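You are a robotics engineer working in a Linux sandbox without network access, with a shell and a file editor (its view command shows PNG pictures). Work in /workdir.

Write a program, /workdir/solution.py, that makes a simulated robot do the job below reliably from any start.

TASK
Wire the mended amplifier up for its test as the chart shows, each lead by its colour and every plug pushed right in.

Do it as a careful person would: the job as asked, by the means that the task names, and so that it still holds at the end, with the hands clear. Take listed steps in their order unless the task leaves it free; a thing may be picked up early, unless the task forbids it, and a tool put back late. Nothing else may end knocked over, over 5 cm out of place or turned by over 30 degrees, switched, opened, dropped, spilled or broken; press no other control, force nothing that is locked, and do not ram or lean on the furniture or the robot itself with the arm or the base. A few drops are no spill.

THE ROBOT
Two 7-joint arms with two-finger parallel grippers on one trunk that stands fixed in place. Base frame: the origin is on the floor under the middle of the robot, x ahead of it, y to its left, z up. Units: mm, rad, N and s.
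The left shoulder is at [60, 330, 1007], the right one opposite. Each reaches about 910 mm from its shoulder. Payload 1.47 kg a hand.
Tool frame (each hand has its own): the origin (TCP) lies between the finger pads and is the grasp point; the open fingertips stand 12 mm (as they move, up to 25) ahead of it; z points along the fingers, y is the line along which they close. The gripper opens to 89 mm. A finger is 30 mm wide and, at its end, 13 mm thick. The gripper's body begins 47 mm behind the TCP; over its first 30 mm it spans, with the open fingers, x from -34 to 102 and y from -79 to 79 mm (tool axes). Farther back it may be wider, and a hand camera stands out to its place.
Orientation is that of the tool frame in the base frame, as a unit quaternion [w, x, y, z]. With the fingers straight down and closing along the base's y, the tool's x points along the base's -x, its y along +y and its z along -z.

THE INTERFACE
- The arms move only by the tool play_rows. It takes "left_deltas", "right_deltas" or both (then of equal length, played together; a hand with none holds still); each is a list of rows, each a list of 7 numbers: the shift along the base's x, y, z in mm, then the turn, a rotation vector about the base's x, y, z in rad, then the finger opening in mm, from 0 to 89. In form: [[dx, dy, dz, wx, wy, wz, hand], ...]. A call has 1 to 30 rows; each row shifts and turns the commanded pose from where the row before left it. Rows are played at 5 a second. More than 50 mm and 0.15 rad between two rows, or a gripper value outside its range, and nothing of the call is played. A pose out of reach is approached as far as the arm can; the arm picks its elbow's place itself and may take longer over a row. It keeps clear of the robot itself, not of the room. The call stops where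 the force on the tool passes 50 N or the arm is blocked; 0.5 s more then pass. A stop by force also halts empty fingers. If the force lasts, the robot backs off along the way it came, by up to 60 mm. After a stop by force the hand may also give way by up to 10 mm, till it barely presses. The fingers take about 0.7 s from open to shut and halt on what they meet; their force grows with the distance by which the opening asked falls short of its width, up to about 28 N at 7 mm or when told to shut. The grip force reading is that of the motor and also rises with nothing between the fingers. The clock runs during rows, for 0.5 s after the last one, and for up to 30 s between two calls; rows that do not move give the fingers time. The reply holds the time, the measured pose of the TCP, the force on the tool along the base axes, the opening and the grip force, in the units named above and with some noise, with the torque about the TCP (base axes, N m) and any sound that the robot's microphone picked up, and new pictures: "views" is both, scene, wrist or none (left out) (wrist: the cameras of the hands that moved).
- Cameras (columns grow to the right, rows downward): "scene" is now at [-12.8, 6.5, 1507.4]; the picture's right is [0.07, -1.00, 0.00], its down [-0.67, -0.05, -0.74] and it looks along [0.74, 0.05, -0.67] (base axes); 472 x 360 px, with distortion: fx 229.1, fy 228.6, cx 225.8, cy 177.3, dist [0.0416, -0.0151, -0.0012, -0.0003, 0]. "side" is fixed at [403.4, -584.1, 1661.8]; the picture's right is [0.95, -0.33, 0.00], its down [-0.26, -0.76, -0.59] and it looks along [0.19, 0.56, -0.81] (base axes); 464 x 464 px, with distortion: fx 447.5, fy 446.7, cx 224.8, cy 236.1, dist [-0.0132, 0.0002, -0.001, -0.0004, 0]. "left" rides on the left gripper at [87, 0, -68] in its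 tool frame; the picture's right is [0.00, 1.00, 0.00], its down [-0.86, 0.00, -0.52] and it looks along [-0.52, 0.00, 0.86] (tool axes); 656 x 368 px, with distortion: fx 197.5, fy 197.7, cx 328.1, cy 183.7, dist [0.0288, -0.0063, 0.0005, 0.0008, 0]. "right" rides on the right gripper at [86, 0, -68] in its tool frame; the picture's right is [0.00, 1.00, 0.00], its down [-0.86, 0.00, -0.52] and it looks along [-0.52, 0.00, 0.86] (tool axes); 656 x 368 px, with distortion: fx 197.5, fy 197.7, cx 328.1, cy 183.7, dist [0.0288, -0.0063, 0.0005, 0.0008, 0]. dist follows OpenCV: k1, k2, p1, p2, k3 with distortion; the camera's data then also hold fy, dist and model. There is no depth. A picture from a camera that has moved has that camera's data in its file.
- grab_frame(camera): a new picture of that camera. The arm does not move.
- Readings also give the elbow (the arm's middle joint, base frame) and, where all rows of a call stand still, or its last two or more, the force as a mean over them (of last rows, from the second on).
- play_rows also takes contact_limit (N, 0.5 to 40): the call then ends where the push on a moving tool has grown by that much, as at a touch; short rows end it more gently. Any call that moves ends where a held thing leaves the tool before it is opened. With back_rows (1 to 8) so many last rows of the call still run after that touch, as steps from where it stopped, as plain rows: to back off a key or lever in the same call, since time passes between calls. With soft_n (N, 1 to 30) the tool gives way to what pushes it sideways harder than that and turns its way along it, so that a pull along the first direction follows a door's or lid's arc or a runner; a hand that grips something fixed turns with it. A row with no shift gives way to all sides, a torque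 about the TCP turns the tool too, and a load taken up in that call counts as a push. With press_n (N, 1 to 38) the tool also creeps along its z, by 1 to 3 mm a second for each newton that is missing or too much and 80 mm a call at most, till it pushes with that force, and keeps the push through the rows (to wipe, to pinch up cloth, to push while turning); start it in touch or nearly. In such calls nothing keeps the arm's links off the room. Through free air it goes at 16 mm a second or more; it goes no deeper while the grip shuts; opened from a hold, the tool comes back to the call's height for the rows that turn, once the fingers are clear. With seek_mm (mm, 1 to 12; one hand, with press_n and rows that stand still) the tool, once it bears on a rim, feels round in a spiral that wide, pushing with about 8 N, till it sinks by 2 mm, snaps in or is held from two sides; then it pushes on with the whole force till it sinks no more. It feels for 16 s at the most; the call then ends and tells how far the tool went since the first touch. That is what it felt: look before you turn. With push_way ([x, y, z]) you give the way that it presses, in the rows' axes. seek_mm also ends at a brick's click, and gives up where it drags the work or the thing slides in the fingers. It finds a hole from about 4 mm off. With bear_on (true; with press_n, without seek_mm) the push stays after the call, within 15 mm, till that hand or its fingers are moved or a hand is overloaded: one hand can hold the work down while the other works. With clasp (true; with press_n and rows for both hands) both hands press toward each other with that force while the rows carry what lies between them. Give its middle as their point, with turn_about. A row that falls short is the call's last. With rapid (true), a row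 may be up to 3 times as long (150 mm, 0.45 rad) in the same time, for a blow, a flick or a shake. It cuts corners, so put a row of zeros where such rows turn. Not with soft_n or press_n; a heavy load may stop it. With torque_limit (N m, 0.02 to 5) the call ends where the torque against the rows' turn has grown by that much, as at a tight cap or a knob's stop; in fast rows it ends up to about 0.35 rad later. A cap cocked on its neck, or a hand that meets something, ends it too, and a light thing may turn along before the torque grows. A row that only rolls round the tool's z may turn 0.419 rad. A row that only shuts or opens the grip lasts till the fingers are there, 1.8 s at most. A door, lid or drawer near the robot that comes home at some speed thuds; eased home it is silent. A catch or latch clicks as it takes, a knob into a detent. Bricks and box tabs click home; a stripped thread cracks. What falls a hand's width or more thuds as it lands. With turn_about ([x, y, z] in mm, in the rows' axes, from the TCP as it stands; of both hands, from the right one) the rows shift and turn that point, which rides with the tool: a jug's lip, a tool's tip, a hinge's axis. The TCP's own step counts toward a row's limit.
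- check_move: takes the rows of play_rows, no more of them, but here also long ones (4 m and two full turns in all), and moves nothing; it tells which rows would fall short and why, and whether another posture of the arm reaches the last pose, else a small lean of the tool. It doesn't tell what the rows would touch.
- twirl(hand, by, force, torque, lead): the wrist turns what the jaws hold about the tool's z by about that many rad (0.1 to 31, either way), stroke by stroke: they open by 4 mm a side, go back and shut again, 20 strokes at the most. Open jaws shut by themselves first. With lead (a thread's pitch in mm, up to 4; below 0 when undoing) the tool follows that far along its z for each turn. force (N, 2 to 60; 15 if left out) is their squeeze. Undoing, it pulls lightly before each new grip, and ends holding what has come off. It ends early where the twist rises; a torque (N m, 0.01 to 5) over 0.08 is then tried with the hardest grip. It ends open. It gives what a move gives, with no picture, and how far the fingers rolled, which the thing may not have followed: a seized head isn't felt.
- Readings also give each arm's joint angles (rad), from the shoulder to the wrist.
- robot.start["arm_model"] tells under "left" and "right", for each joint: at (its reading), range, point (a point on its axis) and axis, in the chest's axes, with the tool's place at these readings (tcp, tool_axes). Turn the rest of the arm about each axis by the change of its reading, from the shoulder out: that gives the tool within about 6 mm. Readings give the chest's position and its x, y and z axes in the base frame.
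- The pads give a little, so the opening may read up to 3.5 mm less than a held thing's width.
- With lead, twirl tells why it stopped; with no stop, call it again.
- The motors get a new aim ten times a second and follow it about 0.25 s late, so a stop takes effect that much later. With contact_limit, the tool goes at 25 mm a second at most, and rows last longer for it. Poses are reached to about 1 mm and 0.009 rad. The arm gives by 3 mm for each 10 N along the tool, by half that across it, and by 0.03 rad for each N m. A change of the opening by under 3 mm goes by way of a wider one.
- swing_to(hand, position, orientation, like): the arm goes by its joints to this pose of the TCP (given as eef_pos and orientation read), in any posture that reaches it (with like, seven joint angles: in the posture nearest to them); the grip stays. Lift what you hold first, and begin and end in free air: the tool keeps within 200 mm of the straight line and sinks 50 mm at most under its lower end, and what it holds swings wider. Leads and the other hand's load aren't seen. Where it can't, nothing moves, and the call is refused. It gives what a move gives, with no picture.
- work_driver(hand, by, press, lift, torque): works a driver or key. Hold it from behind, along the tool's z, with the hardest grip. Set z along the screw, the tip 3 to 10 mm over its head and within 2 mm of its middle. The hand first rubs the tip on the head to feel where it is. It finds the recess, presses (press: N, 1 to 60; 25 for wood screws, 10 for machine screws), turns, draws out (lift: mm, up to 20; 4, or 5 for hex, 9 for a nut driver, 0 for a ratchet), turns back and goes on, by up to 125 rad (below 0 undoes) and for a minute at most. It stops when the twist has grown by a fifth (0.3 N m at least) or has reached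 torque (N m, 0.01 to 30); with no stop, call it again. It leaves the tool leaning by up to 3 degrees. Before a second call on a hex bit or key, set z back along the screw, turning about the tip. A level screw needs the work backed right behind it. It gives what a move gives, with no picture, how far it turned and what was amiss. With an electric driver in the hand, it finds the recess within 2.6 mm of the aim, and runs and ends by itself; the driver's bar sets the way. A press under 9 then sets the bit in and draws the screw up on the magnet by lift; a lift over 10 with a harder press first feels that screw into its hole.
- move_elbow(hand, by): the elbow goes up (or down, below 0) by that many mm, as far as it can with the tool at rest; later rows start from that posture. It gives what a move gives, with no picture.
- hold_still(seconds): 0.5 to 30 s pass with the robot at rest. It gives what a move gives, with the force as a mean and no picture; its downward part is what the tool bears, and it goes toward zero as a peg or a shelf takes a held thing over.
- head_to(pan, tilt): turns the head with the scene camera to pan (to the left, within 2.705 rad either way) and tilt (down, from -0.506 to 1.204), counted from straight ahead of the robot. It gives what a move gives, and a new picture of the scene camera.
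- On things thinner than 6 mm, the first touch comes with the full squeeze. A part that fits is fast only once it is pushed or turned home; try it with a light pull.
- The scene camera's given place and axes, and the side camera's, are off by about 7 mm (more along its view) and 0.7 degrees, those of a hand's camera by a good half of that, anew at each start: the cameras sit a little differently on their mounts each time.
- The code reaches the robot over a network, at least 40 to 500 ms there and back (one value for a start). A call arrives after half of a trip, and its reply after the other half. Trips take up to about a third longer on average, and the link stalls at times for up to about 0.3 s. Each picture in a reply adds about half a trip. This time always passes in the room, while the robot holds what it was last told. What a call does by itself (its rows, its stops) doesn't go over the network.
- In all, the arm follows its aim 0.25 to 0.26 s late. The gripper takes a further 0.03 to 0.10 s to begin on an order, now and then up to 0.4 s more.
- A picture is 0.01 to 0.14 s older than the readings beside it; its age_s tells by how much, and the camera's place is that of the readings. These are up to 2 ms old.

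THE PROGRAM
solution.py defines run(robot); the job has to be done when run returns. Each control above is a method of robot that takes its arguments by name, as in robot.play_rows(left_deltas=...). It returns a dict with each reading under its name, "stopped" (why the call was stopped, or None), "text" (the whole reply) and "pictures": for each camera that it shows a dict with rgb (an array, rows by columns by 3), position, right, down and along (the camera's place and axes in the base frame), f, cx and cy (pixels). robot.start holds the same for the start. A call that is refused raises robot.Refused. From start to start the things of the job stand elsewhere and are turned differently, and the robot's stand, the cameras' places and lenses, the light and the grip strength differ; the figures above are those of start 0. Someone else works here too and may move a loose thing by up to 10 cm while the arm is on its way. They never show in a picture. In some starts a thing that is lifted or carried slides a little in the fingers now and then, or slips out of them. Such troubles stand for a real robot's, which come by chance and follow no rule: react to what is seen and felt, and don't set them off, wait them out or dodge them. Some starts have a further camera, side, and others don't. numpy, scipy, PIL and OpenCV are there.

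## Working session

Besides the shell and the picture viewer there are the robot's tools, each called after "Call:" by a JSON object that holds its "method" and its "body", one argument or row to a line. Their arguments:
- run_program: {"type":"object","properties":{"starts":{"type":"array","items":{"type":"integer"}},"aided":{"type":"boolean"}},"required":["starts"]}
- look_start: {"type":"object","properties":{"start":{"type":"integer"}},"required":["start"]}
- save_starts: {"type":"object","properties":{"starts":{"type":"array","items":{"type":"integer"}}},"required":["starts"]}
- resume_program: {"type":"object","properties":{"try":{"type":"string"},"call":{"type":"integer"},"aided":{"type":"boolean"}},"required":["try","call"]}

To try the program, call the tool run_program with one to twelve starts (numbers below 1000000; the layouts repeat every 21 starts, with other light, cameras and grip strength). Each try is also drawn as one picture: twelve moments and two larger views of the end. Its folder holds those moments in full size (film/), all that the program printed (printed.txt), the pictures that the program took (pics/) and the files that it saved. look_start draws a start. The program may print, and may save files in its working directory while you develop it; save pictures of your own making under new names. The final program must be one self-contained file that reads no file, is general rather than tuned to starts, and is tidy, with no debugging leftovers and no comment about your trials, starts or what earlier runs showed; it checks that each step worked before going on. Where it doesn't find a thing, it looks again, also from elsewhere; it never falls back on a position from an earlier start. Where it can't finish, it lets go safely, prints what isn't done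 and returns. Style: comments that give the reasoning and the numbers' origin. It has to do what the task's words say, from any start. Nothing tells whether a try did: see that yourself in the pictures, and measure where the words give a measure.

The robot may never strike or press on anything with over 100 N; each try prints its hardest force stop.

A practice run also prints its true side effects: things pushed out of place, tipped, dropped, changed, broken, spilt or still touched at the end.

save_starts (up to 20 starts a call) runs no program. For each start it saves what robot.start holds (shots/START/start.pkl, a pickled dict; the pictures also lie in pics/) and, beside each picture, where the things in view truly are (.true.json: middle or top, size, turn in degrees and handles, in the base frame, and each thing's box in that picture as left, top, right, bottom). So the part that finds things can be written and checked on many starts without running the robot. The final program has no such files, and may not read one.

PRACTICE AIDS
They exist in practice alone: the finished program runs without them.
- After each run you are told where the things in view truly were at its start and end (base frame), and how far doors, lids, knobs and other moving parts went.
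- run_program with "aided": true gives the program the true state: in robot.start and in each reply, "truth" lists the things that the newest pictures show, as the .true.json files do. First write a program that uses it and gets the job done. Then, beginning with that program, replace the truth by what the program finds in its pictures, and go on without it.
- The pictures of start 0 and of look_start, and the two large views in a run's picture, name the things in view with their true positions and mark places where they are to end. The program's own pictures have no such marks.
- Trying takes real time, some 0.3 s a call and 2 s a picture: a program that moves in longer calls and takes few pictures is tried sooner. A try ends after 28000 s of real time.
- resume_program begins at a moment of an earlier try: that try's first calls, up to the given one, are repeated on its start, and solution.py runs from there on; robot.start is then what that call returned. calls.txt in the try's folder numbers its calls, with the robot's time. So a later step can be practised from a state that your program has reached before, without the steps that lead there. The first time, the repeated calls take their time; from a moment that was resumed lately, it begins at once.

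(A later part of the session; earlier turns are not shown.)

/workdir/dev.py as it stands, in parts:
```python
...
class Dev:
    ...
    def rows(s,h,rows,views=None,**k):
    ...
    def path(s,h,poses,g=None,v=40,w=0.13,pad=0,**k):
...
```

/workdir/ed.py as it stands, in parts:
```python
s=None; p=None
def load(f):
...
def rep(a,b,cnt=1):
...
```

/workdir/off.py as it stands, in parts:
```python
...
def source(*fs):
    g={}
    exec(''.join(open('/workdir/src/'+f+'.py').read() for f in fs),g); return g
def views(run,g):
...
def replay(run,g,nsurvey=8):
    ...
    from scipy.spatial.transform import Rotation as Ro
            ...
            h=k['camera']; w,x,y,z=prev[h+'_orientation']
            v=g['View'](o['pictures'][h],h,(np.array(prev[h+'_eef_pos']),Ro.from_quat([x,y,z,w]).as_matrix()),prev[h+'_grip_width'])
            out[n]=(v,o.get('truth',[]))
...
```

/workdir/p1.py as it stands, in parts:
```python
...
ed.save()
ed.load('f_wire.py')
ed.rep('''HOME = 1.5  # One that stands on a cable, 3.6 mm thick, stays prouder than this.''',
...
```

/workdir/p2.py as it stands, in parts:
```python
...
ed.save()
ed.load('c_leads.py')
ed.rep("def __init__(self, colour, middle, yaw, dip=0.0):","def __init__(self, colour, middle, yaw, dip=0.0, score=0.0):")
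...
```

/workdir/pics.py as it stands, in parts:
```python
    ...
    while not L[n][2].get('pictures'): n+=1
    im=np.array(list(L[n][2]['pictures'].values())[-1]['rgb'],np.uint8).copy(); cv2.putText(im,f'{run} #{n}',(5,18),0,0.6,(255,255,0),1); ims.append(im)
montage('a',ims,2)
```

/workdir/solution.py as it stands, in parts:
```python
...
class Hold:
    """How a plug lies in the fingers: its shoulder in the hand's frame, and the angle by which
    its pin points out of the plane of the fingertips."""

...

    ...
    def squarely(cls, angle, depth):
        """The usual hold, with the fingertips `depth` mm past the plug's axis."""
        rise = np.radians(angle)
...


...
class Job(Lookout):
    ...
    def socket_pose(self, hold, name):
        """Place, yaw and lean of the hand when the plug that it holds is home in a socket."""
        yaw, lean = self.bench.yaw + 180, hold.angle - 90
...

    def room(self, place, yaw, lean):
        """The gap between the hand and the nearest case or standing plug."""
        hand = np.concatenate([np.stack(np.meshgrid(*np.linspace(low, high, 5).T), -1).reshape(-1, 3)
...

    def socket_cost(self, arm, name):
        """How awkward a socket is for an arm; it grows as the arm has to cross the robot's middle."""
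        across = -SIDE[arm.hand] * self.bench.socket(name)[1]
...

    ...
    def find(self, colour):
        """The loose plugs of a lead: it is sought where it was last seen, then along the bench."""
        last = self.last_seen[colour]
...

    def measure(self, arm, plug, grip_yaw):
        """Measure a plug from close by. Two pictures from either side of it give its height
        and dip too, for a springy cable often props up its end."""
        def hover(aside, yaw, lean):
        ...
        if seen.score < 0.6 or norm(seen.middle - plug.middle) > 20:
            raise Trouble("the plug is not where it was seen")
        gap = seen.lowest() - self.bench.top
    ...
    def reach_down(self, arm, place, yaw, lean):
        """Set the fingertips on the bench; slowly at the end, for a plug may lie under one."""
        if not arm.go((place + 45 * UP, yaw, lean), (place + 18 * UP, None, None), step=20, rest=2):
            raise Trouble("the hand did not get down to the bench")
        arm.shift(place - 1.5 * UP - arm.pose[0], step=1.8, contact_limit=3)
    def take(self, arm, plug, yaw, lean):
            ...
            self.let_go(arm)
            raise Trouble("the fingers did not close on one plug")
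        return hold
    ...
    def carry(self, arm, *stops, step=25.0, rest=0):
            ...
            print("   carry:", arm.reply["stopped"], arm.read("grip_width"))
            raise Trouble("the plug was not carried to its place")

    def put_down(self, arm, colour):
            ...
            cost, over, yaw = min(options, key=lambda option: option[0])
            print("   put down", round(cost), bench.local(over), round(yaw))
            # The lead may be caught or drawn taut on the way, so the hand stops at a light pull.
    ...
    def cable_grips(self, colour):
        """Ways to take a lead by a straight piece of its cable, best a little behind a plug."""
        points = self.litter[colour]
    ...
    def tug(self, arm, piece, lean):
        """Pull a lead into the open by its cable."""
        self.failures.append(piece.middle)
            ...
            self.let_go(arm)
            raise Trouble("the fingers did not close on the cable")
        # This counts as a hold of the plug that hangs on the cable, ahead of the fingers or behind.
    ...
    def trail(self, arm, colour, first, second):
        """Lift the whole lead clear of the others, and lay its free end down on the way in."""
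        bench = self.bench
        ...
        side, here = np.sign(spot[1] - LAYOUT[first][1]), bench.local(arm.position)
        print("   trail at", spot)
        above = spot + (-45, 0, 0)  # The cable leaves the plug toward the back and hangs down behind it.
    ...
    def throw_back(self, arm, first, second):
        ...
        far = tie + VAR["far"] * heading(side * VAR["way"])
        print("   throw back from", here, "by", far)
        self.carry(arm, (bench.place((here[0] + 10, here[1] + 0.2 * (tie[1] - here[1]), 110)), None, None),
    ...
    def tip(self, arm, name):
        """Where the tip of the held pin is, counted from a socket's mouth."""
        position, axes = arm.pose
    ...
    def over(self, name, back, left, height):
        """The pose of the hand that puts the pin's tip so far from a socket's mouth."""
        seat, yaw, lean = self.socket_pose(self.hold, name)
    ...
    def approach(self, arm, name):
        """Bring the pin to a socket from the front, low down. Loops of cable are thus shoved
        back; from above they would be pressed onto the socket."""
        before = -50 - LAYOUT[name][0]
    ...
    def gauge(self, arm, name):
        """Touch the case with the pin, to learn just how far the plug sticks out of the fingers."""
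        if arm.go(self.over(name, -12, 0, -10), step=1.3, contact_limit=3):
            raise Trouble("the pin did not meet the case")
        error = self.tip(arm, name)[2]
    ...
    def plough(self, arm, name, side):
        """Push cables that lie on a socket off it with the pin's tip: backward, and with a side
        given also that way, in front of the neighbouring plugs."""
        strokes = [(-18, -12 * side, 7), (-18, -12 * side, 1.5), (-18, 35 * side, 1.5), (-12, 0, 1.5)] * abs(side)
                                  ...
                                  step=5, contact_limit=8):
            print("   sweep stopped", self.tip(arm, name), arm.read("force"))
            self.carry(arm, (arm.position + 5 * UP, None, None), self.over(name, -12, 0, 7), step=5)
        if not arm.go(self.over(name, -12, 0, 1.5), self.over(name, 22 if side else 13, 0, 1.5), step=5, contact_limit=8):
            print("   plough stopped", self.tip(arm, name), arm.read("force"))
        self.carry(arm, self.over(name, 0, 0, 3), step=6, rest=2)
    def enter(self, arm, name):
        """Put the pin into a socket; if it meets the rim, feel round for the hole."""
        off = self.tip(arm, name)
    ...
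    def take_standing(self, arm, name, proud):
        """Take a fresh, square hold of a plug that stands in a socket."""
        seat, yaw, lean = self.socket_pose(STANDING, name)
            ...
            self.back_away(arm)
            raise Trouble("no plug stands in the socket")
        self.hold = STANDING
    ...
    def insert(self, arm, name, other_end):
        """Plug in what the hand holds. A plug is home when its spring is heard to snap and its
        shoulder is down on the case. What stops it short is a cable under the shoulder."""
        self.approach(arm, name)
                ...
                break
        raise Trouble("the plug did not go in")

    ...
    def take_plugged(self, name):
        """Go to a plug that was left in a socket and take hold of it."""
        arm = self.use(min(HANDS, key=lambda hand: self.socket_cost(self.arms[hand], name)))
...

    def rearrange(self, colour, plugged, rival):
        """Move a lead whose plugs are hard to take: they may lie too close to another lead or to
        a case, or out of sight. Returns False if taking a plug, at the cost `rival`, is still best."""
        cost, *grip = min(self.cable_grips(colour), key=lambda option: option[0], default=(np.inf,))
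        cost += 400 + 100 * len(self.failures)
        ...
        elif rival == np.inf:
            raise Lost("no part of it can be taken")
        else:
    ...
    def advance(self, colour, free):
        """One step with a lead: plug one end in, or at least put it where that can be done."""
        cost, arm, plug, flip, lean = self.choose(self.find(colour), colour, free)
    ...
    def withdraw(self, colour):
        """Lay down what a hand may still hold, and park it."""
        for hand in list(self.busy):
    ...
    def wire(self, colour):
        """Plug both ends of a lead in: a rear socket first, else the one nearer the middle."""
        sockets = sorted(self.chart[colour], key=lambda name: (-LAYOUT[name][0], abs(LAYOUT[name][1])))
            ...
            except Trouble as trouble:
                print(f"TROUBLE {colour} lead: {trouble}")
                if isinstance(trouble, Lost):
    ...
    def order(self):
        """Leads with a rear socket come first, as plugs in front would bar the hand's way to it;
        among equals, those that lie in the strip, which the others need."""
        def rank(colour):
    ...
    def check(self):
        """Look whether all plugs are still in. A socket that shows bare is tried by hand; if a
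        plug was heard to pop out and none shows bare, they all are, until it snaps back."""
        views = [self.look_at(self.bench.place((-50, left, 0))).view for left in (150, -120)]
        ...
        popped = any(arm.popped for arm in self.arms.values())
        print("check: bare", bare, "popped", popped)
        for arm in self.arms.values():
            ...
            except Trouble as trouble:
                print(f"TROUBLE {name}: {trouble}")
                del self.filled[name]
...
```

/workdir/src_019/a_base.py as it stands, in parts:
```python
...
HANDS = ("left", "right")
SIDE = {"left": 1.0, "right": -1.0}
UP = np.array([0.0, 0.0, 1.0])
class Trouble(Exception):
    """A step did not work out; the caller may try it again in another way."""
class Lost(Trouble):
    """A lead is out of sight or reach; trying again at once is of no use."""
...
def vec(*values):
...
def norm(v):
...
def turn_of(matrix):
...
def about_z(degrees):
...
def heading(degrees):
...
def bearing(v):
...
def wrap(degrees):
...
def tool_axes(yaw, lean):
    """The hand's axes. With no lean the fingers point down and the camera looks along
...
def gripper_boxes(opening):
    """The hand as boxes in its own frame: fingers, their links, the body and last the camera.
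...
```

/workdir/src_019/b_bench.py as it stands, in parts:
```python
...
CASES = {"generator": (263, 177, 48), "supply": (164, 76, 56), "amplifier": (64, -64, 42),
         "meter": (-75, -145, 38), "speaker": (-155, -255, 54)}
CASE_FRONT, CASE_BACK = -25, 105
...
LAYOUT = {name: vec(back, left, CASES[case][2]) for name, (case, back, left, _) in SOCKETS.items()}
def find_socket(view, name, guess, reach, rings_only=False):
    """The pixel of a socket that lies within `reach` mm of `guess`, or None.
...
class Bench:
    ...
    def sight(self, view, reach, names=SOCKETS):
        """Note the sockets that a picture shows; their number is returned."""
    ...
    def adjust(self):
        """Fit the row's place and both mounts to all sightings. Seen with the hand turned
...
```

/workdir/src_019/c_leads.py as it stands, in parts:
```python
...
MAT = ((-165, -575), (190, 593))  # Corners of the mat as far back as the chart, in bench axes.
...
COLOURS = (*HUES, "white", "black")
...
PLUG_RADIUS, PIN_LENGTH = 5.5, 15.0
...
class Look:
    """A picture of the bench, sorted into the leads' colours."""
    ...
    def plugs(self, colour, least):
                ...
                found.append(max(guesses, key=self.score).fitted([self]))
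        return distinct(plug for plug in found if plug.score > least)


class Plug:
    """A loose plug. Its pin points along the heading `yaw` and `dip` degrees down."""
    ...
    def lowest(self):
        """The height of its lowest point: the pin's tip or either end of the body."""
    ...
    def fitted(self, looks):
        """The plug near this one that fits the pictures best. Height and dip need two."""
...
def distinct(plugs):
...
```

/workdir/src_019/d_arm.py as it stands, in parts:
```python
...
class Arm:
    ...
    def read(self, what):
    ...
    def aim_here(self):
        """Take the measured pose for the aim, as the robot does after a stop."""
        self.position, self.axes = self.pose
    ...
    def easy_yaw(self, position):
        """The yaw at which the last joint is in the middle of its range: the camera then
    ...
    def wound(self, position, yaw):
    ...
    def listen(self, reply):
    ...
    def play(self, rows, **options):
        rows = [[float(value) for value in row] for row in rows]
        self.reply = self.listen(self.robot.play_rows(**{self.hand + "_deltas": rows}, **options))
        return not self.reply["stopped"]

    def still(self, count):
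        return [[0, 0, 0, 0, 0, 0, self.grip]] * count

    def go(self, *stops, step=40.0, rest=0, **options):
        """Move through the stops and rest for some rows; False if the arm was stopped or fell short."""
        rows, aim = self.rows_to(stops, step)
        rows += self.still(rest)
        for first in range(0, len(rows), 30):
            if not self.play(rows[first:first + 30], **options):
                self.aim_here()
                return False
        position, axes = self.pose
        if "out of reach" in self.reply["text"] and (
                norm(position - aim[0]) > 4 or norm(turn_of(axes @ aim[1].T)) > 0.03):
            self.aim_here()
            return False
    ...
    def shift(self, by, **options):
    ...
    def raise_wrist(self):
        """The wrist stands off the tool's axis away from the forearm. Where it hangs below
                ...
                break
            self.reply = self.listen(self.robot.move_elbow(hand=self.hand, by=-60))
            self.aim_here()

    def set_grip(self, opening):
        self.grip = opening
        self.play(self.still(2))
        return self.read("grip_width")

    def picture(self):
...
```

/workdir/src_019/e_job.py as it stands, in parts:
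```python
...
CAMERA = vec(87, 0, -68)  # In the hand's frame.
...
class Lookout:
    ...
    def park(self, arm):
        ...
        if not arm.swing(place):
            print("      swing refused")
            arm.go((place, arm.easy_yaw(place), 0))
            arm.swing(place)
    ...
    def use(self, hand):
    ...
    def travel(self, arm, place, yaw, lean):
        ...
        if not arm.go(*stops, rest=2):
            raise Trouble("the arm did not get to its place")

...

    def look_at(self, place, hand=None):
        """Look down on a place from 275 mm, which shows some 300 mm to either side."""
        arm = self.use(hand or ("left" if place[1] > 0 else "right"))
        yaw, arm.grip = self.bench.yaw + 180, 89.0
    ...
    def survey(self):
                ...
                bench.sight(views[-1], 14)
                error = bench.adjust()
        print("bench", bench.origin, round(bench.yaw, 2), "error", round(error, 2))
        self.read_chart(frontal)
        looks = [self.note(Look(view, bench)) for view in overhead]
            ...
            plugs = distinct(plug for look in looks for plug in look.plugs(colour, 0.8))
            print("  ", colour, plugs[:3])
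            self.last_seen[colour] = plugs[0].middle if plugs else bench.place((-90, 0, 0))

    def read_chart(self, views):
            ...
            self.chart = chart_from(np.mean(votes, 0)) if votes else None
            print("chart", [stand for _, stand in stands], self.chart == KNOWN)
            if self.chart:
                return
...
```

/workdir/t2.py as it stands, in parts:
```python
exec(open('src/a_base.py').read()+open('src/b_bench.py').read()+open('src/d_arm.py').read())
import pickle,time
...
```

```bash
cd /workdir && cat > src/f_wire.py <<'E'


# ---------------------------------------------------------------- handling a lead

# A plug is taken across its body and stood up by tipping the hand. The fingers lean 8 degrees
# toward the pin, so that the hand later slopes down to the socket and clears the cases.
GRIP_ANGLE = 8.0
GRIP_BACK = 20.0  # The pads' middle behind the shoulder: their edge stays 5 mm off the case.
# Styles of grip, as (lean toward the pin, pads' middle behind the shoulder). Only the square one
# serves at a socket. The others get at a plug that lies far off or by a case, to move it; in
# each the pads' low corner still takes 8 mm or more of the 27 mm body below its axis.
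SQUARE = (GRIP_ANGLE, GRIP_BACK)
ODD_STYLES = ((0, 20), (0, 10), (-12, 20), (-12, 10), (-12, 2), (-24, 20), (12, 8), (24, 8))
FINGER_TIP = 25.0  # Ahead of the TCP when the fingers are nearly shut.
NARROW = 22.0  # Opening round a lying plug: 5 mm to spare on either side.
SLIM = 18.0  # Opening at a socket: the fingers then pass between neighbours 30 mm away.
ON_PLUG = (9.5, 13.2)  # The opening read on one 11 mm plug. A cable gives 3 mm, both over 14.
HANG = 400.0  # A lead hangs 370 mm down from the hand.
STRIP = -105.0  # The middle of the free strip between the cases and the bench's front edge.


class Grip:
    """A way for an arm to take a lying plug, with the hand facing along it or, flipped, against it."""

    def __init__(self, arm, plug, style, flipped=False):
        self.arm, self.plug, self.style = arm, plug, style
        toward = max(style[0] - plug.dip, 0) if style == SQUARE else style[0]
        self.yaw, self.lean = (plug.yaw + 180, -toward) if flipped else (plug.yaw, toward)
        self.pads = plug.shoulder - style[1] * plug.axis
        self.corner = 15 * abs(np.sin(np.radians(toward)))  # How far a pad's low corner is under its middle.

    def place(self, top):
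        """The TCP's place when the fingertips are down on the bench, or well past a raised plug."""
        fingers = tool_axes(self.yaw, self.lean)[:, 2]
        depth = (self.pads[2] - top - self.corner) / -fingers[2]
        return self.pads + (min(depth, 2 * PLUG_RADIUS) - FINGER_TIP) * fingers


class Hold:
    """How a plug lies in the fingers: its shoulder in the hand's frame, and the angle by which
    its pin points out of the plane of the fingertips."""

    def __init__(self, shoulder, angle):
        self.shoulder, self.angle = shoulder, angle
        self.axis = vec(-np.cos(np.radians(angle)), 0, np.sin(np.radians(angle)))

    @classmethod
    def squarely(cls, angle, depth):
        """The usual hold, with the fingertips `depth` mm past the plug's axis."""
        rise = np.radians(angle)
        return cls(vec(-GRIP_BACK * np.cos(rise), 0, FINGER_TIP - depth + GRIP_BACK * np.sin(rise)), angle)


STANDING = Hold.squarely(12.0, 7.0)


def others(colour):
    return [other for other in COLOURS if other != colour]


class Handler(Lookout):
    """Finds, takes, carries and lays down the leads."""

    def __init__(self, robot):
        super().__init__(robot)
        self.filled = {}  # The colour of the plug in each socket.
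        self.tried = []  # The grips on the lead at hand since its last plug went in.
        self.hold = STANDING

    def plugged(self, colour):
        """A socket in which this lead is plugged, or None."""
        return next((name for name in self.filled if self.filled[name] == colour), None)

    def room(self, place, yaw, lean):
        """The gap between the hand and the nearest case or standing plug."""
        hand = np.concatenate([np.stack(np.meshgrid(*np.linspace(low, high, 5).T), -1).reshape(-1, 3)
                               for low, high in gripper_boxes(NARROW)])
        local = self.bench.local(place + hand @ tool_axes(yaw, lean).T)
        boxes = [((CASE_FRONT, right, -10), (CASE_BACK, left, height)) for left, right, height in CASES.values()]
        boxes += [(LAYOUT[name] - (6, 6, 0), LAYOUT[name] + (6, 6, 40)) for name in self.filled]
        return min(np.linalg.norm(np.maximum(np.maximum(np.array(low) - local, local - high), 0), axis=-1).min()
                   for low, high in boxes)

    def grip_cost(self, grip):
        """How awkward a grip is. The unit is a mm^2 of other leads under the fingers or on the
        plug, of which a crossing cable gives 50. Scant reach or room, a doubtful plug and
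        earlier tries at the same place add to that."""
        plug, pose = grip.plug, (grip.place(self.bench.top), grip.yaw, grip.lean)
        spare, room = grip.arm.spare(*pose), self.room(*pose)
        if spare < 6 or room < 2:
            return np.inf
        clutter = self.clutter(others(plug.colour), plug.middle, plug.yaw, 24, 12)
        clutter += sum(self.clutter(COLOURS, grip.pads + aside * heading(plug.yaw + 90), plug.yaw, 20, 7)
                       for aside in (19, -19))
        repeats = sum(600 if old.style == grip.style else 200
                      for old in self.tried if norm(old.plug.middle - plug.middle) < 20)
        return clutter + max(0, 50 - spare) + 3 * max(0, 15 - room) + 300 * max(0, 0.9 - plug.score) + repeats

    # ---- taking a plug up

    def find(self, colour):
        """The loose plugs of a lead: it is sought where it was last seen, then along the bench."""
        last = self.last_seen[colour]
        stations = [self.bench.place((back, left, 0)) for back, left in
                    ((-90, 0), (-90, 200), (-90, -200), (0, 420), (0, -420))]
        doubtful = []
        for place in [last] + sorted(stations, key=lambda station: norm(station - last)):
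            plugs = self.look_at(place).plugs(colour, 0.65)
            print(colour, "look", self.bench.local(place)[:2], plugs)  # DEBUG
            if plugs and plugs[0].score > 0.8:
                self.last_seen[colour] = plugs[0].middle
                return [plug for plug in plugs if plug.score > 0.75]
            doubtful += plugs
        return distinct(doubtful)

    def measure(self, grip):
        """Measure a plug from close by. Two pictures from either side of it give its height
        and dip too, for a springy cable often props up its end."""
        arm, plug = self.use(grip.arm.hand), grip.plug

        def hover(aside, yaw, lean):
            # The plug is kept 14 degrees off the fingers' direction; they hide what lies beyond 38.
            camera = vec(*plug.middle[:2], self.bench.top + 185) + aside * heading(plug.yaw + 90)
            camera -= 180 * np.tan(np.radians(lean + 14)) * heading(yaw)
            return camera - tool_axes(yaw, lean) @ CAMERA, yaw, lean

        ways = [(grip.yaw, lean) for lean in (0, -12, 12, -25)] + [(arm.easy_yaw(plug.middle), -25)]
        way = max(ways, key=lambda way: min(20, *(arm.spare(*hover(aside, *way)) for aside in (45, -45))))
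        arm.grip, looks = NARROW, []
        self.travel(arm, *hover(45, *way))
        looks.append(Look(arm.picture(), self.bench))
        if not arm.go(hover(-45, *way), rest=2):
            raise Trouble("the arm did not get to its place")
        looks.append(Look(arm.picture(), self.bench))
        # From afar, a plug that is partly covered may have been seen the wrong way round.
        guesses = [Plug(plug.colour, plug.middle + UP * lift, plug.yaw + turned, dip)
                   for turned in (0, 180) for lift, dip in ((0, 0), (4, 14), (9, 28))]
        seen = max((guess.fitted(looks) for guess in guesses), key=lambda fit: fit.score)
        print("   measured", seen, "low", round(seen.lowest() - self.bench.top, 1))  # DEBUG
        if seen.score < 0.6 or norm(seen.middle - plug.middle) > 20:
            raise Trouble("the plug is not where it was seen")
        if seen.lowest() - self.bench.top < 2:  # It lies on the bench; a dip within the fit's error is none.
            seen = Plug(seen.colour, seen.middle, seen.yaw, seen.dip * (abs(seen.dip) > 3.5), seen.score)
            seen = Plug(seen.colour, seen.middle - UP * (seen.lowest() - self.bench.top), seen.yaw, seen.dip, seen.score)
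        return seen

    def reach_down(self, grip):
        """Set the fingertips on the bench; slowly at the end, for a plug may lie under one."""
        arm, place = grip.arm, grip.place(self.bench.top)
        turn_first = [(vec(*place[:2], arm.position[2]), grip.yaw, None)] * bool(abs(wrap(grip.yaw - arm.yaw)) > 30)
        if not arm.go(*turn_first, (place + 45 * UP, grip.yaw, grip.lean), (place + 18 * UP, None, None), step=20, rest=2):
            raise Trouble("the hand did not get down to the bench")
        arm.shift(place - 1.5 * UP - arm.pose[0], step=1.8, contact_limit=3)

    def take(self, grip):
        """Grip a lying plug and note how it sits in the fingers."""
        arm, plug = grip.arm, grip.plug
        self.reach_down(grip)
        position, axes = arm.pose
        # Fingers that stop short stand on another lead. A shallow grip will still do to move the plug.
        past_axis = plug.middle[2] - (position + FINGER_TIP * axes[:, 2])[2] + grip.corner
        width = arm.set_grip(0.0) if past_axis > (3 if grip.style == SQUARE else 0.5) else NARROW
        position, axes = arm.pose
        pin = axes.T @ plug.axis
        self.hold = Hold(axes.T @ (plug.shoulder - position) * (1, 0, 1), np.degrees(np.arctan2(pin[2], -pin[0])))
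        print(f"   take: past {past_axis:.1f} width {width} shoulder {self.hold.shoulder} angle {self.hold.angle:.1f}")  # DEBUG
        if not ON_PLUG[0] < width < ON_PLUG[1]:
            self.let_go(arm)
            raise Trouble("the fingers did not close on one plug")

    def let_go(self, arm):
        arm.set_grip(NARROW)
        arm.shift(70 * UP, step=20)

    def carry(self, arm, *stops, step=25.0, rest=0, roughly=False):
        """Move with a plug in the hand. Going roughly, it may fall short where reach is scant."""
        arrived = arm.go(*stops, step=step, rest=rest) or roughly and not arm.reply["stopped"]
        if not arrived or arm.read("grip_width") < ON_PLUG[0]:
            print("   carry:", arm.reply["stopped"], arm.read("grip_width"))  # DEBUG
            raise Trouble("the plug was not carried to its place")

    # ---- moving a lead to a better place

    def resting_places(self, arm, colour, anchor, lean, height):
        """Bare places for the held plug, from which the arm can take it squarely: for each its
        cost, the hand's place at this height above it, and the hand's yaw."""
        bench, flipped = self.bench, abs(self.hold.angle) > 90
        for back, left in itertools.product((-130, -110, -80, -40, 10), range(-480, 481, 30)):
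            middle = bench.place((back, left, PLUG_RADIUS))
            if not 90 < norm((middle - anchor)[:2]) < 230:
                continue
            # The cable trails behind, and turns the plug to point away from where it came.
            plug = Plug(colour, middle, bearing(middle - anchor), score=1.0)
            yaw = plug.yaw + 180 * flipped
            over = vec(*(plug.shoulder - tool_axes(yaw, lean) @ self.hold.shoulder)[:2], height)
            spare = min(arm.spare(over, *way) for way in np.linspace((arm.yaw, arm.lean), (arm.wound(over, yaw), lean), 6))
            if self.room(vec(*over[:2], bench.top + FINGER_TIP), yaw, lean) > 2:
                grips = Grip(arm, plug, SQUARE), Grip(arm, plug, (-lean if flipped else lean, GRIP_BACK), flipped)
                yield (sum(min(self.grip_cost(grip), 1000) for grip in grips) + 5 * max(0, 30 - spare)
                       + self.clutter(COLOURS, middle, plug.yaw, 60, 45) / 4 + norm(middle - arm.position) / 5), over, yaw

    def put_down(self, arm, colour):
        """Lay the held plug down. The lead may be caught on the way, so the hand stops at a light pull."""
        bench, socket = self.bench, self.plugged(colour)
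        anchor = bench.socket(socket) if socket else arm.position + arm.axes @ self.hold.shoulder
        lean = wrap(self.hold.angle + 180 * (abs(self.hold.angle) > 90))
        height = max(arm.position[2], bench.top + (130 if socket or arm.lean < -45 else 90))
        best = min(self.resting_places(arm, colour, anchor, lean, height), key=lambda place: place[0], default=None)
        if best and arm.go((vec(*arm.position[:2], height), None, None), step=5, contact_limit=6):
            _, over, yaw = best
            print("   put down", round(best[0]), bench.local(over), round(yaw))  # DEBUG
            drawn_out = vec(*anchor[:2], height) + 290 * heading(bearing(over - anchor))
            if socket and arm.spare(drawn_out, arm.yaw, arm.lean) > 10:  # Nearly its full length: that undoes a kink.
                arm.go((drawn_out, None, None), step=5, contact_limit=4)
                print("   drawn out", bench.local(arm.position), arm.read("force"))  # DEBUG
            if arm.go((over, None, None), step=5, contact_limit=6):
                arm.go((over, yaw, lean))
        arm.go((vec(*arm.position[:2], bench.top + 20), None, max(arm.lean, -30)), step=4, contact_limit=4)
        self.last_seen[colour] = arm.position + arm.axes @ self.hold.shoulder
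        self.let_go(arm)

    def cable_grips(self, colour):
        """Ways to take a lead by a straight piece of its cable, best a little behind a plug."""
        points = self.litter[colour]
        for point in points[self.bench.local(points)[:, 0] > -155][::12]:
            near = points[np.linalg.norm(points - point, axis=1) < 16]
            spreads, ways = np.linalg.eigh(np.cov(near.T)) if len(near) > 20 else ((0, 1, 1), None)
            if spreads[1] < 0.05 * spreads[2]:
                astray = abs(norm(point - self.last_seen[colour]) - 65)
                for arm, turned, lean in itertools.product(self.arms.values(), (0, 180), (0, -15)):
                    grip = Grip(arm, Plug(colour, near.mean(0), bearing(ways[:, 2]) + turned, score=1.0), (lean, GRIP_BACK))
                    yield self.grip_cost(grip) - 4 * lean + 2 * astray, grip

    def tug(self, grip):
        """Pull a lead into the open by its cable."""
        arm, piece = self.use(grip.arm.hand), grip.plug
        self.tried.append(grip)
        arm.grip = NARROW
        self.travel(arm, grip.place(self.bench.top) + 90 * UP, grip.yaw, grip.lean)
        self.reach_down(grip)
        if not 1.5 < arm.set_grip(0.0) < ON_PLUG[1]:
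            self.let_go(arm)
            raise Trouble("the fingers did not close on the cable")
        # This counts as a hold of the plug that hangs on the cable, ahead of the fingers or behind.
        to_plug = self.last_seen[piece.colour] - piece.middle
        way = 1 if to_plug @ piece.axis > 0 else -1
        self.hold = Hold(vec(-way * min(norm(to_plug) + 15, 110), 0, FINGER_TIP), grip.lean + 90 * (1 - way))
        self.forget(piece.colour, piece.middle, 150)
        self.put_down(arm, piece.colour)

    # ---- bringing a plug to its socket

    def trail_spot(self, arm, colour, first, second):
        """Where in the strip the lead's free plug is to come down, and at what cost: bare, and to
        one side of the first socket, so that it ends up along the strip with its cable behind it."""
        bench, options = self.bench, []
        for back, aside in itertools.product((-143, -135), (*range(-210, -100, 20), *range(110, 220, 20))):
            spot = vec(back, LAYOUT[first][1] + aside, 0)
            if arm.spare(bench.place(spot + (-45, 0, HANG)), bench.yaw + 180, -40) > 15:
                wrong_side = aside * (LAYOUT[second][1] - LAYOUT[first][1]) < 0
                landing = bench.place(spot + (25, -np.sign(aside) * 20, 0))
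                options.append((self.clutter(others(colour), landing, bench.yaw, 45, 65)
                                + abs(back + 143) + abs(abs(aside) - 170) + 60 * wrong_side, spot))
        return min(options, key=lambda option: option[0], default=(np.inf, None))

    def trail(self, arm, colour, first, second):
        """Lift the whole lead clear of the others, and lay its free end down on the way in."""
        bench = self.bench
        spot = self.trail_spot(arm, colour, first, second)[1]
        side, here = np.sign(spot[1] - LAYOUT[first][1]), bench.local(arm.position)
        print("   trail at", spot)  # DEBUG
        above = spot + (-45, 0, 0)  # The cable leaves the plug toward the back and hangs down behind it.
        self.carry(arm, (arm.position + 30 * UP, None, None),
                   (bench.place((here[0] - 30 * (here[0] > -50), here[1], 135)), None, None),
                   (bench.place((min(here[0], -60), here[1], 260)), bench.yaw + 180, -15),
                   (bench.place((STRIP, here[1], HANG)), None, -40),
                   (bench.place((STRIP, spot[1] + np.clip(here[1] - spot[1], -80, 80), HANG)), None, None),
                   (bench.place(above + HANG * UP), None, None), roughly=True)
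        arm.play(arm.still(30))  # The hanging end swings by some 80 mm; that dies away within 6 s.
        self.last_seen[colour] = bench.place(spot + (35, -side * 35, 0))
        self.carry(arm, (bench.place(above + (0, 0, HANG - 50)), None, None),
                   (bench.place(above + (0, -side * 90, 240)), None, None), roughly=True)
        # Going well past the socket draws the cable out. That swings its bow round to the side,
        # and keeps it from being pushed ahead of the plug and onto the socket.
        self.carry(arm, (bench.place((-160, LAYOUT[first][1] - side * 20, 150)), None, self.hold.angle - 90),
                   (bench.place((-150, spot[1] - side * 220, 125)), None, None),
                   (bench.place((-150, spot[1] - side * 260, 125)), None, None), roughly=True)

    def throw_back(self, arm, first, second):
        """Bring a lead's second plug round from behind, so that the slack falls behind the sockets.
        The cable resists twisting, so the plug goes round on the side where it lay."""
        bench, here, goal = self.bench, self.bench.local(arm.position), LAYOUT[second]
        tie = LAYOUT[first] * (1, 1, 0)
        side = np.sign(here[1] - tie[1])
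        yaw = bench.yaw + 180 + side * 45
        print("   throw back from", here, "side", side)  # DEBUG
        self.carry(arm, (bench.place((here[0] + 10, here[1] + 0.2 * (tie[1] - here[1]), 110)), None, None),
                   (bench.place((-50, tie[1] + side * 150, 200)), bench.yaw + 180, -20),
                   (bench.place((tie[0], tie[1] + side * 160, 220)), None, -30), roughly=True)
        for reach in range(200, 99, -10):  # 200 mm out and up take most of the cable's 320 mm.
            behind = bench.place(tie + reach * heading(side * 60) + 200 * UP)
            if arm.spare(behind, yaw, -30) > 10:
                break
        self.carry(arm, (behind, yaw, -30), (bench.place((tie[0] + 60, goal[1] + side * 70, 140)), None, None),
                   (bench.place((-40, goal[1], 130)), None, -45), roughly=True)


# ---------------------------------------------------------------- at the sockets

ENTERED = 12.0  # A plug less proud than this has its 15 mm pin in the hole.
HOME = 0.9  # One that is right in is measured within 0.5 mm; its spring snaps at 1.5 mm.


class Plugger(Handler):
    """Puts plugs into sockets and takes them out."""

    def socket_pose(self, hold, name):
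        """Place, yaw and lean of the hand when the plug that it holds is home in a socket."""
        yaw, lean = self.bench.yaw + 180, hold.angle - 90
        return self.bench.socket(name) - tool_axes(yaw, lean) @ hold.shoulder, yaw, lean

    def socket_cost(self, arm, name):
        """How awkward a socket is for an arm; it grows as the arm has to cross the robot's middle."""
        across = -SIDE[arm.hand] * self.bench.socket(name)[1]
        spare = arm.spare(*self.socket_pose(Hold.squarely(GRIP_ANGLE, 3), name))
        return np.inf if spare < 20 or across > 230 else across / 3 + max(0, across - 130)

    def barring(self, name):
        """A plug that keeps the hand, 90 mm wide at the fingers' links, from a rear socket; or None."""
        return next((other for other in self.filled
                     if LAYOUT[other][0] < LAYOUT[name][0] and abs(LAYOUT[other][1] - LAYOUT[name][1]) < 51), None)

    def tip(self, arm, name):
        """Where the tip of the held pin is, counted from a socket's mouth."""
        position, axes = arm.pose
        return position + axes @ (self.hold.shoulder + PIN_LENGTH * self.hold.axis) - self.bench.socket(name)

    def proud(self, arm, name):
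        """How far the held plug's shoulder is above a socket's mouth."""
        return self.tip(arm, name)[2] + PIN_LENGTH

    def over(self, name, back, left, height):
        """The pose of the hand that puts the pin's tip so far from a socket's mouth."""
        seat, yaw, lean = self.socket_pose(self.hold, name)
        return seat + about_z(self.bench.yaw) @ (back, left, PIN_LENGTH + height), yaw, lean

    def approach(self, arm, name):
        """Bring the pin to a socket from the front, low down. Loops of cable are thus shoved
        back; from above they would be pressed onto the socket."""
        before = -50 - LAYOUT[name][0]
        self.carry(arm, self.over(name, before, 0, 45))
        if LAYOUT[name][0] > 0:  # At a rear socket a low wrist would come down on the bench's edge.
            arm.raise_wrist()
        self.carry(arm, self.over(name, before, 0, 8))
        self.carry(arm, self.over(name, -12, 0, 8), step=10)

    def gauge(self, arm, name):
        """Touch the case with the pin, to learn just how far the plug sticks out of the fingers."""
        if arm.go(self.over(name, -12, 0, -10), step=1.3, contact_limit=3):
            raise Trouble("the pin did not meet the case")
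        print(f"   gauge {self.tip(arm, name)[2]:.1f} F {np.array(arm.read('force'))}")  # DEBUG
        self.hold = Hold(self.hold.shoulder + self.tip(arm, name)[2] * self.hold.axis, self.hold.angle)

    def plough(self, arm, name, side):
        """Push cables that lie on a socket off it with the pin's tip: backward, and with a side
        given also that way, in front of the neighbouring plugs."""
        if side:
            strokes = (-12, 0, 7), (-18, -12 * side, 7), (-18, -12 * side, 1.5), (-18, 35 * side, 1.5), (-12, 0, 1.5)
            if not arm.go(*(self.over(name, *stroke) for stroke in strokes), step=5, contact_limit=8):
                print("   sweep stopped", self.tip(arm, name), arm.read("force"))  # DEBUG
                self.carry(arm, (arm.position + 5 * UP, None, None), self.over(name, -12, 0, 7), step=5)
        arm.go(self.over(name, -12, 0, 1.5), self.over(name, 22 if side else 13, 0, 1.5), step=5, contact_limit=8)
        if arm.reply["stopped"]: print("   plough stopped", self.tip(arm, name), arm.read("force"))  # DEBUG
        self.carry(arm, self.over(name, 0, 0, 3), step=6, rest=2)

    def enter(self, arm, name):
        """Put the pin into a socket; if it meets the rim, feel round for the hole."""
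        off = self.tip(arm, name)
        arm.shift(-off * (1, 1, 0), rest=1)
        arm.shift((-10 - off[2]) * UP, step=1.5, contact_limit=5)
        print(f"   entry: off {off} left {self.proud(arm, name):.1f} F {np.array(arm.read('force'))}")  # DEBUG
        if self.proud(arm, name) > ENTERED:
            arm.play(arm.still(2), press_n=12, seek_mm=6, push_way=[0, 0, -1])
            arm.aim_here()
            print("   seek:", self.tip(arm, name) + 15 * UP, arm.snapped)  # DEBUG
        return self.proud(arm, name) <= ENTERED

    def push(self, arm, name):
        """Push the plug down. Its spring takes up to 15 N; beyond 20 N it slides in the fingers.
        Under load the arm gives askew, which would jam the pin, so each step also yields to
        what pushes the hand sideways."""
        step = -UP * np.clip(self.proud(arm, name) + 7, 7, 12)
        trace = []  # DEBUG
        for _ in range(6):
            if not arm.shift(step, step=3.0, rest=2):
                break
            force = np.array(arm.read("force"))
            trace.append(f"{force} {self.proud(arm, name):.1f}{'*' * arm.snapped}")  # DEBUG
            wanted = 16.0 if arm.snapped else 20.0
            if force[2] > wanted - 2.5 and norm(force[:2]) < 0.5 * force[2]:
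                break
            step = np.clip(vec(0.2, 0.15, 0.7) * (force - wanted * UP), -7, 4)  # The arm's give, mm per N.
        arm.go((arm.pose[0], None, None), rest=2)
        print(f"   push: snap {arm.snapped} proud {self.proud(arm, name):.1f} F {arm.read('force')[2]} w {arm.read('grip_width')}", *trace)  # DEBUG

    def take_standing(self, arm, name, proud):
        """Take a fresh, square hold of a plug that stands in a socket."""
        seat, yaw, lean = self.socket_pose(STANDING, name)
        arm.set_grip(SLIM)
        arm.go((seat + (proud + 1) * UP, yaw, lean), step=10, rest=2)
        if not ON_PLUG[0] < arm.set_grip(0.0) < ON_PLUG[1]:
            self.back_away(arm)
            raise Trouble("no plug stands in the socket")
        self.hold = STANDING

    def back_away(self, arm):
        """Let go of a standing plug and leave to the front, under the loops of cable."""
        forward = -heading(self.bench.yaw)
        arm.set_grip(SLIM)
        arm.shift(8 * UP + 45 * forward, step=12)
        arm.shift(30 * UP + 110 * forward, step=25)

    def insert(self, arm, name, other_end):
        """Plug in what the hand holds. A plug is home when its spring is heard to snap and its
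        shoulder is down on the case. What stops it short is a cable under the shoulder."""
        self.approach(arm, name)
        toward = 1 if self.bench.local(other_end)[1] > LAYOUT[name][1] else -1
        for side in (0, toward, -toward, toward):
            self.gauge(arm, name)
            self.plough(arm, name, side)
            arm.snapped = False
            entered = self.enter(arm, name)
            if entered:
                self.push(arm, name)
                if arm.snapped and self.proud(arm, name) < HOME:
                    return self.back_away(arm)
                # It may also have slid or turned in the fingers. Let go, the socket holds it upright.
                self.take_standing(arm, name, max(self.proud(arm, name), 2.0))
            self.pull_out(arm, name)
            if not entered and side:
                break
        raise Trouble("the plug did not go in")

    def pull_out(self, arm, name):
        popped = arm.popped  # This pop is meant, and no sign of harm to another plug.
        self.carry(arm, (arm.position + (12 - self.tip(arm, name)[2]) * UP, None, None), step=3)
        arm.popped = popped
        self.carry(arm, self.over(name, -12, 0, 10), step=6)

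    def take_plugged(self, name):
        """Go to a plug that was left in a socket and take hold of it."""
        arm = self.use(min(HANDS, key=lambda hand: self.socket_cost(self.arms[hand], name)))
        seat, yaw, lean = self.socket_pose(STANDING, name)
        forward, arm.grip = -heading(self.bench.yaw), SLIM
        self.travel(arm, seat + 40 * UP + 150 * forward, yaw, lean)
        arm.go((seat + 8 * UP + (45 + LAYOUT[name][0]) * forward, None, None), step=20)
        if LAYOUT[name][0] > 0:
            arm.raise_wrist()
        self.take_standing(arm, name, 0.0)
        return arm

    def unplug(self, name):
        """Pull a plug out again and lay it down; first one that bars the way to it."""
        name = self.barring(name) or name
        print("   unplug", name)  # DEBUG
        colour = self.filled.pop(name)
        try:
            arm = self.take_plugged(name)
            self.pull_out(arm, name)
        finally:
            self.withdraw(colour)

    def withdraw(self, colour):
        """Lay down what a hand may still hold, and park it."""
        for hand in list(self.busy):
            arm = self.arms[hand]
            if arm.grip == 0 and arm.read("grip_width") > 1.5:
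                self.put_down(arm, colour)
            self.park(arm)


# ---------------------------------------------------------------- the job

DETOUR = 400  # The cost of moving a plug to a better place before it is plugged in.


class Job(Plugger):
    """Decides what is done next."""

    def choose(self, plugs, arms, free):
        """The best grip on one of these plugs, with its cost. A square grip leads on to the
        first of the free sockets; the odd ones only move the plug."""
        options = []
        for plug, arm in itertools.product(plugs, arms):
            onward = self.socket_cost(arm, free[0])
            if len(free) == 2:
                onward += self.trail_spot(arm, plug.colour, *free)[0] / 5
            options.append((onward, Grip(arm, plug, SQUARE)))
            options += [(DETOUR + abs(style[0]) + GRIP_BACK - style[1], Grip(arm, plug, style, flipped))
                        for style in ODD_STYLES for flipped in (False, True)]
        return min(((cost + self.grip_cost(grip), grip) for cost, grip in options),
                   key=lambda option: option[0], default=(np.inf, None))

    def rearrange(self, colour, rival):
        """Move a lead whose plugs are hard to take: they may lie too close to another lead or to
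        a case, or out of sight. Returns False if taking a plug, at the cost `rival`, is still best.
        The longer a lead holds out, the sooner its other end is pulled out to begin anew."""
        cost, grip = min(self.cable_grips(colour), key=lambda option: option[0], default=(np.inf, None))
        cost += DETOUR + 100 * len(self.tried)
        print("   rearrange", round(rival, 0), round(cost, 0), grip and grip.plug)  # DEBUG
        if self.plugged(colour) and min(cost, rival) > 1300:
            self.tried.clear()
            self.unplug(self.plugged(colour))
        elif cost < rival:
            self.tug(grip)
        elif rival == np.inf:
            raise Lost("no part of it can be taken")
        else:
            return False
        return True

    def advance(self, colour, free):
        """One step with a lead: plug one end in, or at least put it where that can be done."""
        cost, grip = self.choose(self.find(colour), self.arms.values(), free)
        if cost > DETOUR + 100 and self.rearrange(colour, cost):
            return
        if grip.style == SQUARE and self.barring(free[0]):
            return self.unplug(self.barring(free[0]))
        arm = grip.arm
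        print(f"   {arm.hand} takes {grip.plug} cost {cost:.0f} style {grip.style} yaw {wrap(grip.yaw):.0f}")  # DEBUG
        try:
            cost, grip = self.choose([self.measure(grip)], [arm], free)
        finally:
            self.tried.append(grip)
        print(f"   now cost {cost:.0f} style {grip.style} yaw {wrap(grip.yaw):.0f}")  # DEBUG
        if cost == np.inf:
            raise Trouble("there is no room to take the plug")
        self.take(grip)
        if grip.style != SQUARE:
            self.forget(colour, grip.plug.middle, 45)
            return self.put_down(arm, colour)
        self.forget(colour, grip.plug.middle, np.inf)
        plugged = self.plugged(colour)
        if plugged:
            self.throw_back(arm, plugged, free[0])
        else:
            self.trail(arm, colour, *free)
        self.insert(arm, free[0], self.bench.socket(plugged) if plugged else self.last_seen[colour])
        self.filled[free[0]] = colour
        self.tried.clear()
        print("   DONE", free[0])  # DEBUG

    def wire(self, colour):
        """Plug both ends of a lead in: a rear socket first, else the one nearer the middle."""
        sockets = sorted(self.chart[colour], key=lambda name: (-LAYOUT[name][0], abs(LAYOUT[name][1])))
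        self.tried.clear()
        for _ in range(14):
            free = [name for name in sockets if name not in self.filled]
            if not free:
                return
            try:
                self.advance(colour, free)
            except Trouble as trouble:
                print(f"TROUBLE {colour} lead: {trouble}")  # DEBUG
                self.troubles[colour] = str(trouble)
                if isinstance(trouble, Lost):
                    return
            finally:
                self.withdraw(colour)

    def order(self):
        """Leads with a rear socket come first, as plugs in front would bar the hand's way to it;
        among equals, those that lie in the strip, which the others need."""
        def rank(colour):
            return (-max(LAYOUT[name][0] for name in self.chart[colour]),
                    abs(self.bench.local(self.last_seen[colour])[1]))
        return sorted(COLOURS, key=rank)

    def check(self):
        """Look whether all plugs are still in. A socket that shows bare is tried by hand; if a
        plug was heard to pop out and none shows bare, they all are, until it snaps back."""
        views = [self.look_at(self.bench.place((-50, left, 0))).view for left in (150, -120)]
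        bare = [name for name in self.filled
                if any(find_socket(view, name, self.bench.socket(name), 2, rings_only=True) is not None for view in views)]
        popped = any(arm.popped for arm in self.arms.values())
        print("check: bare", bare, "popped", popped)  # DEBUG
        for arm in self.arms.values():
            arm.popped = False
        for name in bare or popped * list(self.filled):
            colour = self.filled[name]
            if self.barring(name):
                if bare:
                    del self.filled[name]
                continue
            try:
                arm = self.take_plugged(name)
                arm.snapped = False
                self.push(arm, name)
                self.back_away(arm)
                if arm.snapped and not bare:
                    return
            except Trouble as trouble:
                print(f"TROUBLE {name}: {trouble}")  # DEBUG
                self.troubles[colour] = str(trouble)
                del self.filled[name]
            finally:
                self.withdraw(colour)

    def missing(self):
        return [(colour, name) for colour in COLOURS for name in self.chart[colour] if name not in self.filled]


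def run(robot):
    robot = Spy(robot)  # DEBUG
    job = Job(robot)
    try:
        job.survey()
        robot.keep(job)  # DEBUG
        for _ in range(3):  # A lead that holds out may be easier to take once the others are out of the way.
            for colour in job.order():
                job.wire(colour)
            job.check()
            if not job.missing():
                break
    except Trouble as trouble:
        print(f"Stopped: {trouble}.")
    except Exception:  # DEBUG
        import traceback; print('CRASH', traceback.format_exc())  # DEBUG
    for hand in list(job.busy):
        job.park(job.arms[hand])
    if not job.chart:
        print("Not done: no lead is plugged in.")
        return
    for colour, name in job.missing():
        print(f"Not done: the {colour} lead is not in {name} ({job.troubles.get(colour, 'it was not got to')}).")
    if not job.missing():
        print("All seven leads are plugged in as the chart shows.")
    robot.save()  # DEBUG
E
python3 - <<'E'
import sys; sys.path.insert(0,'/workdir')
import ed
ed.load('f_wire.py')
ed.rep('''class Job(Plugger):
    """Decides what is done next."""
''','''class Job(Plugger):
    """Decides what is done next."""

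    def __init__(self, robot):
        super().__init__(robot)
        self.troubles = {}  # What last went wrong with each lead.
''')
ed.save()
ed.load('e_job.py')
ed.rep('''            print("      swing refused")\n''','''            print("      swing refused")  # DEBUG\n''')
ed.rep('''                error = bench.adjust()
        print("bench", bench.origin, round(bench.yaw, 2), "error", round(error, 2))
''','''                error = bench.adjust()
        print("bench", bench.origin, round(bench.yaw, 2), "error", round(error, 2))  # DEBUG
''')
ed.rep('''            print("  ", colour, plugs[:3])\n''','''            print("  ", colour, plugs[:3])  # DEBUG\n''')
ed.rep('''self.chart == KNOWN)\n''','''self.chart == KNOWN)  # DEBUG\n''')
ed.rep('''    def look_at(self, place, hand=None):''','''    def forget(self, colour, place, radius):
        """Drop what was seen of a lead round a place from which it is being taken."""
        self.litter[colour] = self.litter[colour][np.linalg.norm(self.litter[colour] - place, axis=1) > radius]

    def look_at(self, place):''')
ed.rep('''self.use(hand or ("left" if place[1] > 0 else "right"))''','''self.use("left" if place[1] > 0 else "right")''')
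ed.save()
ed.load('d_arm.py')
ed.rep('''        rows += self.still(rest)
        for first in range(0, len(rows), 30):
            if not self.play(rows[first:first + 30], **options):
                self.aim_here()
                return False
        position, axes = self.pose
        if "out of reach" in self.reply["text"] and (
                norm(position - aim[0]) > 4 or norm(turn_of(axes @ aim[1].T)) > 0.03):
''','''        rows, stretched = rows + self.still(rest), False
        for first in range(0, len(rows), 30):
            if not self.play(rows[first:first + 30], **options):
                self.aim_here()
                return False
            stretched |= "out of reach" in self.reply["text"]
        position, axes = self.pose
        if stretched and (norm(position - aim[0]) > 4 or norm(turn_of(axes @ aim[1].T)) > 0.03):
''')
ed.rep('''        self.reply = self.listen(self.robot.play_rows(**{self.hand + "_deltas": rows}, **options))
        return not self.reply["stopped"]
''','''        try:
            self.reply = self.listen(self.robot.play_rows(**{self.hand + "_deltas": rows}, **options))
        except self.robot.Refused as refusal:
            print("REFUSED", refusal)  # DEBUG
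            raise Trouble("a move was refused") from refusal
        return not self.reply["stopped"]
''')
ed.rep('''            self.reply = self.listen(self.robot.move_elbow(hand=self.hand, by=-60))
            self.aim_here()
''','''            try:
                self.reply = self.listen(self.robot.move_elbow(hand=self.hand, by=-60))
            except self.robot.Refused:
                break
            self.aim_here()
''')
ed.save()
ed.load('c_leads.py')
ed.rep('''        return distinct(plug for plug in found if plug.score > least)
''','''        # The bench's pale rim round the mat is as wide as a plug; only a sure match counts there.
        inside = [min(*(spot - MAT[0]), *(MAT[1] - spot)) for spot in (self.bench.local(p.middle)[:2] for p in found)]
        return distinct(plug for plug, gap in zip(found, inside) if plug.score > (least if gap > 8 else 0.85))
''')
ed.save()
E
cat > src/dbg.py <<'E'

import pickle, time, os, builtins
np.set_printoptions(precision=1,suppress=True,linewidth=200)
KNOWN={'red': ['supply +12 V', 'amplifier V+'], 'yellow': ['generator OUT', 'amplifier IN'], 'green': ['generator COM', 'amplifier COM'], 'blue': ['amplifier SPK+', 'meter A'], 'purple': ['amplifier SPK-', 'speaker -'], 'white': ['meter COM', 'speaker +'], 'black': ['supply 0 V', 'amplifier GND']}
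Plug.__repr__=lambda p:f"({p.middle[0]:.0f},{p.middle[1]:.0f},{p.middle[2]:.1f} y{wrap(p.yaw):.0f} d{p.dip:.0f} s{p.score:.2f})"
SPY=[]
def _small(o):
    o=dict(o)
    o['pictures']={c:dict(p,rgb=cv2.imencode('.jpg',np.asarray(p['rgb'],np.uint8)[:,:,::-1],[cv2.IMWRITE_JPEG_QUALITY,93,cv2.IMWRITE_JPEG_SAMPLING_FACTOR,cv2.IMWRITE_JPEG_SAMPLING_FACTOR_444])[1].tobytes()) for c,p in (o.get('pictures') or {}).items()}
    return o
class Spy:
    def __init__(s,robot,verbose=True,log='calls.log'):
        s.f=open(log,'w'); SPY.append(s)
        s.r=robot; s.start=robot.start; s.Refused=robot.Refused; s.log=[('start',{},_small(robot.start))]; s.n=0; s.verbose=verbose; s.t0=time.time()
    def keep(s,job):
        b=dict(job.bench.__dict__); b['sightings']=[]; pickle.dump(b,open('bench.pkl','wb'))
    def __getattr__(s,name):
        f=getattr(s.r,name)
        def g(**k):
            t=time.time(); o=f(**k); s.n+=1
            s.log.append((name,k,_small(o)))
            if s.verbose:
                extra=[l[:150].replace('the force on the tool changed by as much as was asked; the commanded pose now lies on the row','contact') for l in o['text'].split('\n') if not l.startswith(('left_','right_','time_s','chest','head pan','left joints','right joints','taken'))]
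                opts={a:b for a,b in k.items() if not a.endswith('_deltas')}
                hs=[h for h in HANDS if h+'_deltas' in k or k.get('hand')==h]
                line=f"#{s.n} {name[:5]} {' '.join(f'{a[:4]}={b}' for a,b in opts.items()) if name!='swing_to' else ''}"
                if 'time_s' in o and name not in ('check_move','grab_frame'):
                    line+=f" t={o['time_s']}"
                    for h in hs: line+=f" {h[0]} n={len(k.get(h+'_deltas',[]))} p={np.array(o[h+'_eef_pos'])} F={np.array(o[h+'_force'])} w={o[h+'_grip_width']} q={np.array(o[h+'_joint angles'])}"
                print(' '.join(line.split()), *( ['>>',extra] if extra else []),file=s.f,flush=True)
                heard=[l for l in extra if ('heard' in l and l!='heard: snap') or 'leant' in l]
                if heard: print('      ',heard)
            return o
        return g
    def save(s):
        pickle.dump(s.log,open('log.pkl','wb')); print('real time',round(time.time()-s.t0))

_out=open('notes.txt','w')
def print(*a,**k):
    if 'file' in k: return builtins.print(*a,**k)
    builtins.print(f'#{SPY[0].n if SPY else 0}',*a,file=_out,flush=True)
E
cat > b.sh <<'E'
# b.sh [driver | final]
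cd /workdir; S="src/a_base.py src/b_bench.py src/c_leads.py src/c_chart.py src/d_arm.py src/e_job.py src/f_wire.py"
if [ "$1" = final ]; then cat $S | grep -v '# DEBUG$' > solution.py; else cat $S src/dbg.py $1 > solution.py; fi
python3 -m py_compile solution.py; python3 -m pyflakes solution.py 2>/dev/null; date
E
cat >> off.py <<'E'
def loadlog(run):
    return pickle.load(open(f'/workdir/runs/{run}/log.pkl','rb'))
def rgb(p):
    r=p['rgb']
    return cv2.imdecode(np.frombuffer(r,np.uint8),1)[:,:,::-1].copy() if isinstance(r,bytes) else np.array(r,np.uint8).copy()
E
sed -i "s/v=g\['View'\](o\['pictures'\]\[h\],h/v=g['View'](dict(o['pictures'][h],rgb=rgb(o['pictures'][h])),h/" off.py
sed -i "s/im=np.array(list(L\[n\]\[2\]\['pictures'\].values())\[-1\]\['rgb'\],np.uint8).copy()/im=rgb(list(L[n][2]['pictures'].values())[-1])/" pics.py
cat > n.sh <<'E'
# condensed notes: only the unusual lines
for r in "$@"; do for d in runs/${r}*; do echo "== $d"; grep -E "TROUBLE|CRASH|REFUSED|Not done|Stopped|All seven|real time|seek.*False|snap False|unplug|put down|drawn out|carry:|heard|leant|refused|Error|sweep st|plough st|rearrange|short of|snap True proud (0\.9|[1-9]|-[2-9])|check: bare (\[.+\]|.*True)|now cost.*style \([^8]|now cost inf" $d/notes.txt | uniq -f1 | awk '{k=$0; sub(/^#[0-9]+/,"",k); if (++c[k]<=2) print}' | sed 's/ \+/ /g' | cut -c1-${W:-130} | head -${N:-40}; done; done
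E
bash b.sh final; grep -n "print(" solution.py; bash b.sh; python3 -c "import cv2; print(cv2.__version__, cv2.IMWRITE_JPEG_SAMPLING_FACTOR_444)"
```

```text
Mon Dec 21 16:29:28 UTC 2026
1382:        print(f"Stopped: {trouble}.")
1386:        print("Not done: no lead is plugged in.")
1389:        print(f"Not done: the {colour} lead is not in {name} ({job.troubles.get(colour, 'it was not got to')}).")
1391:        print("All seven leads are plugged in as the chart shows.")
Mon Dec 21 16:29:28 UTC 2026
4.12.0 1118481
```

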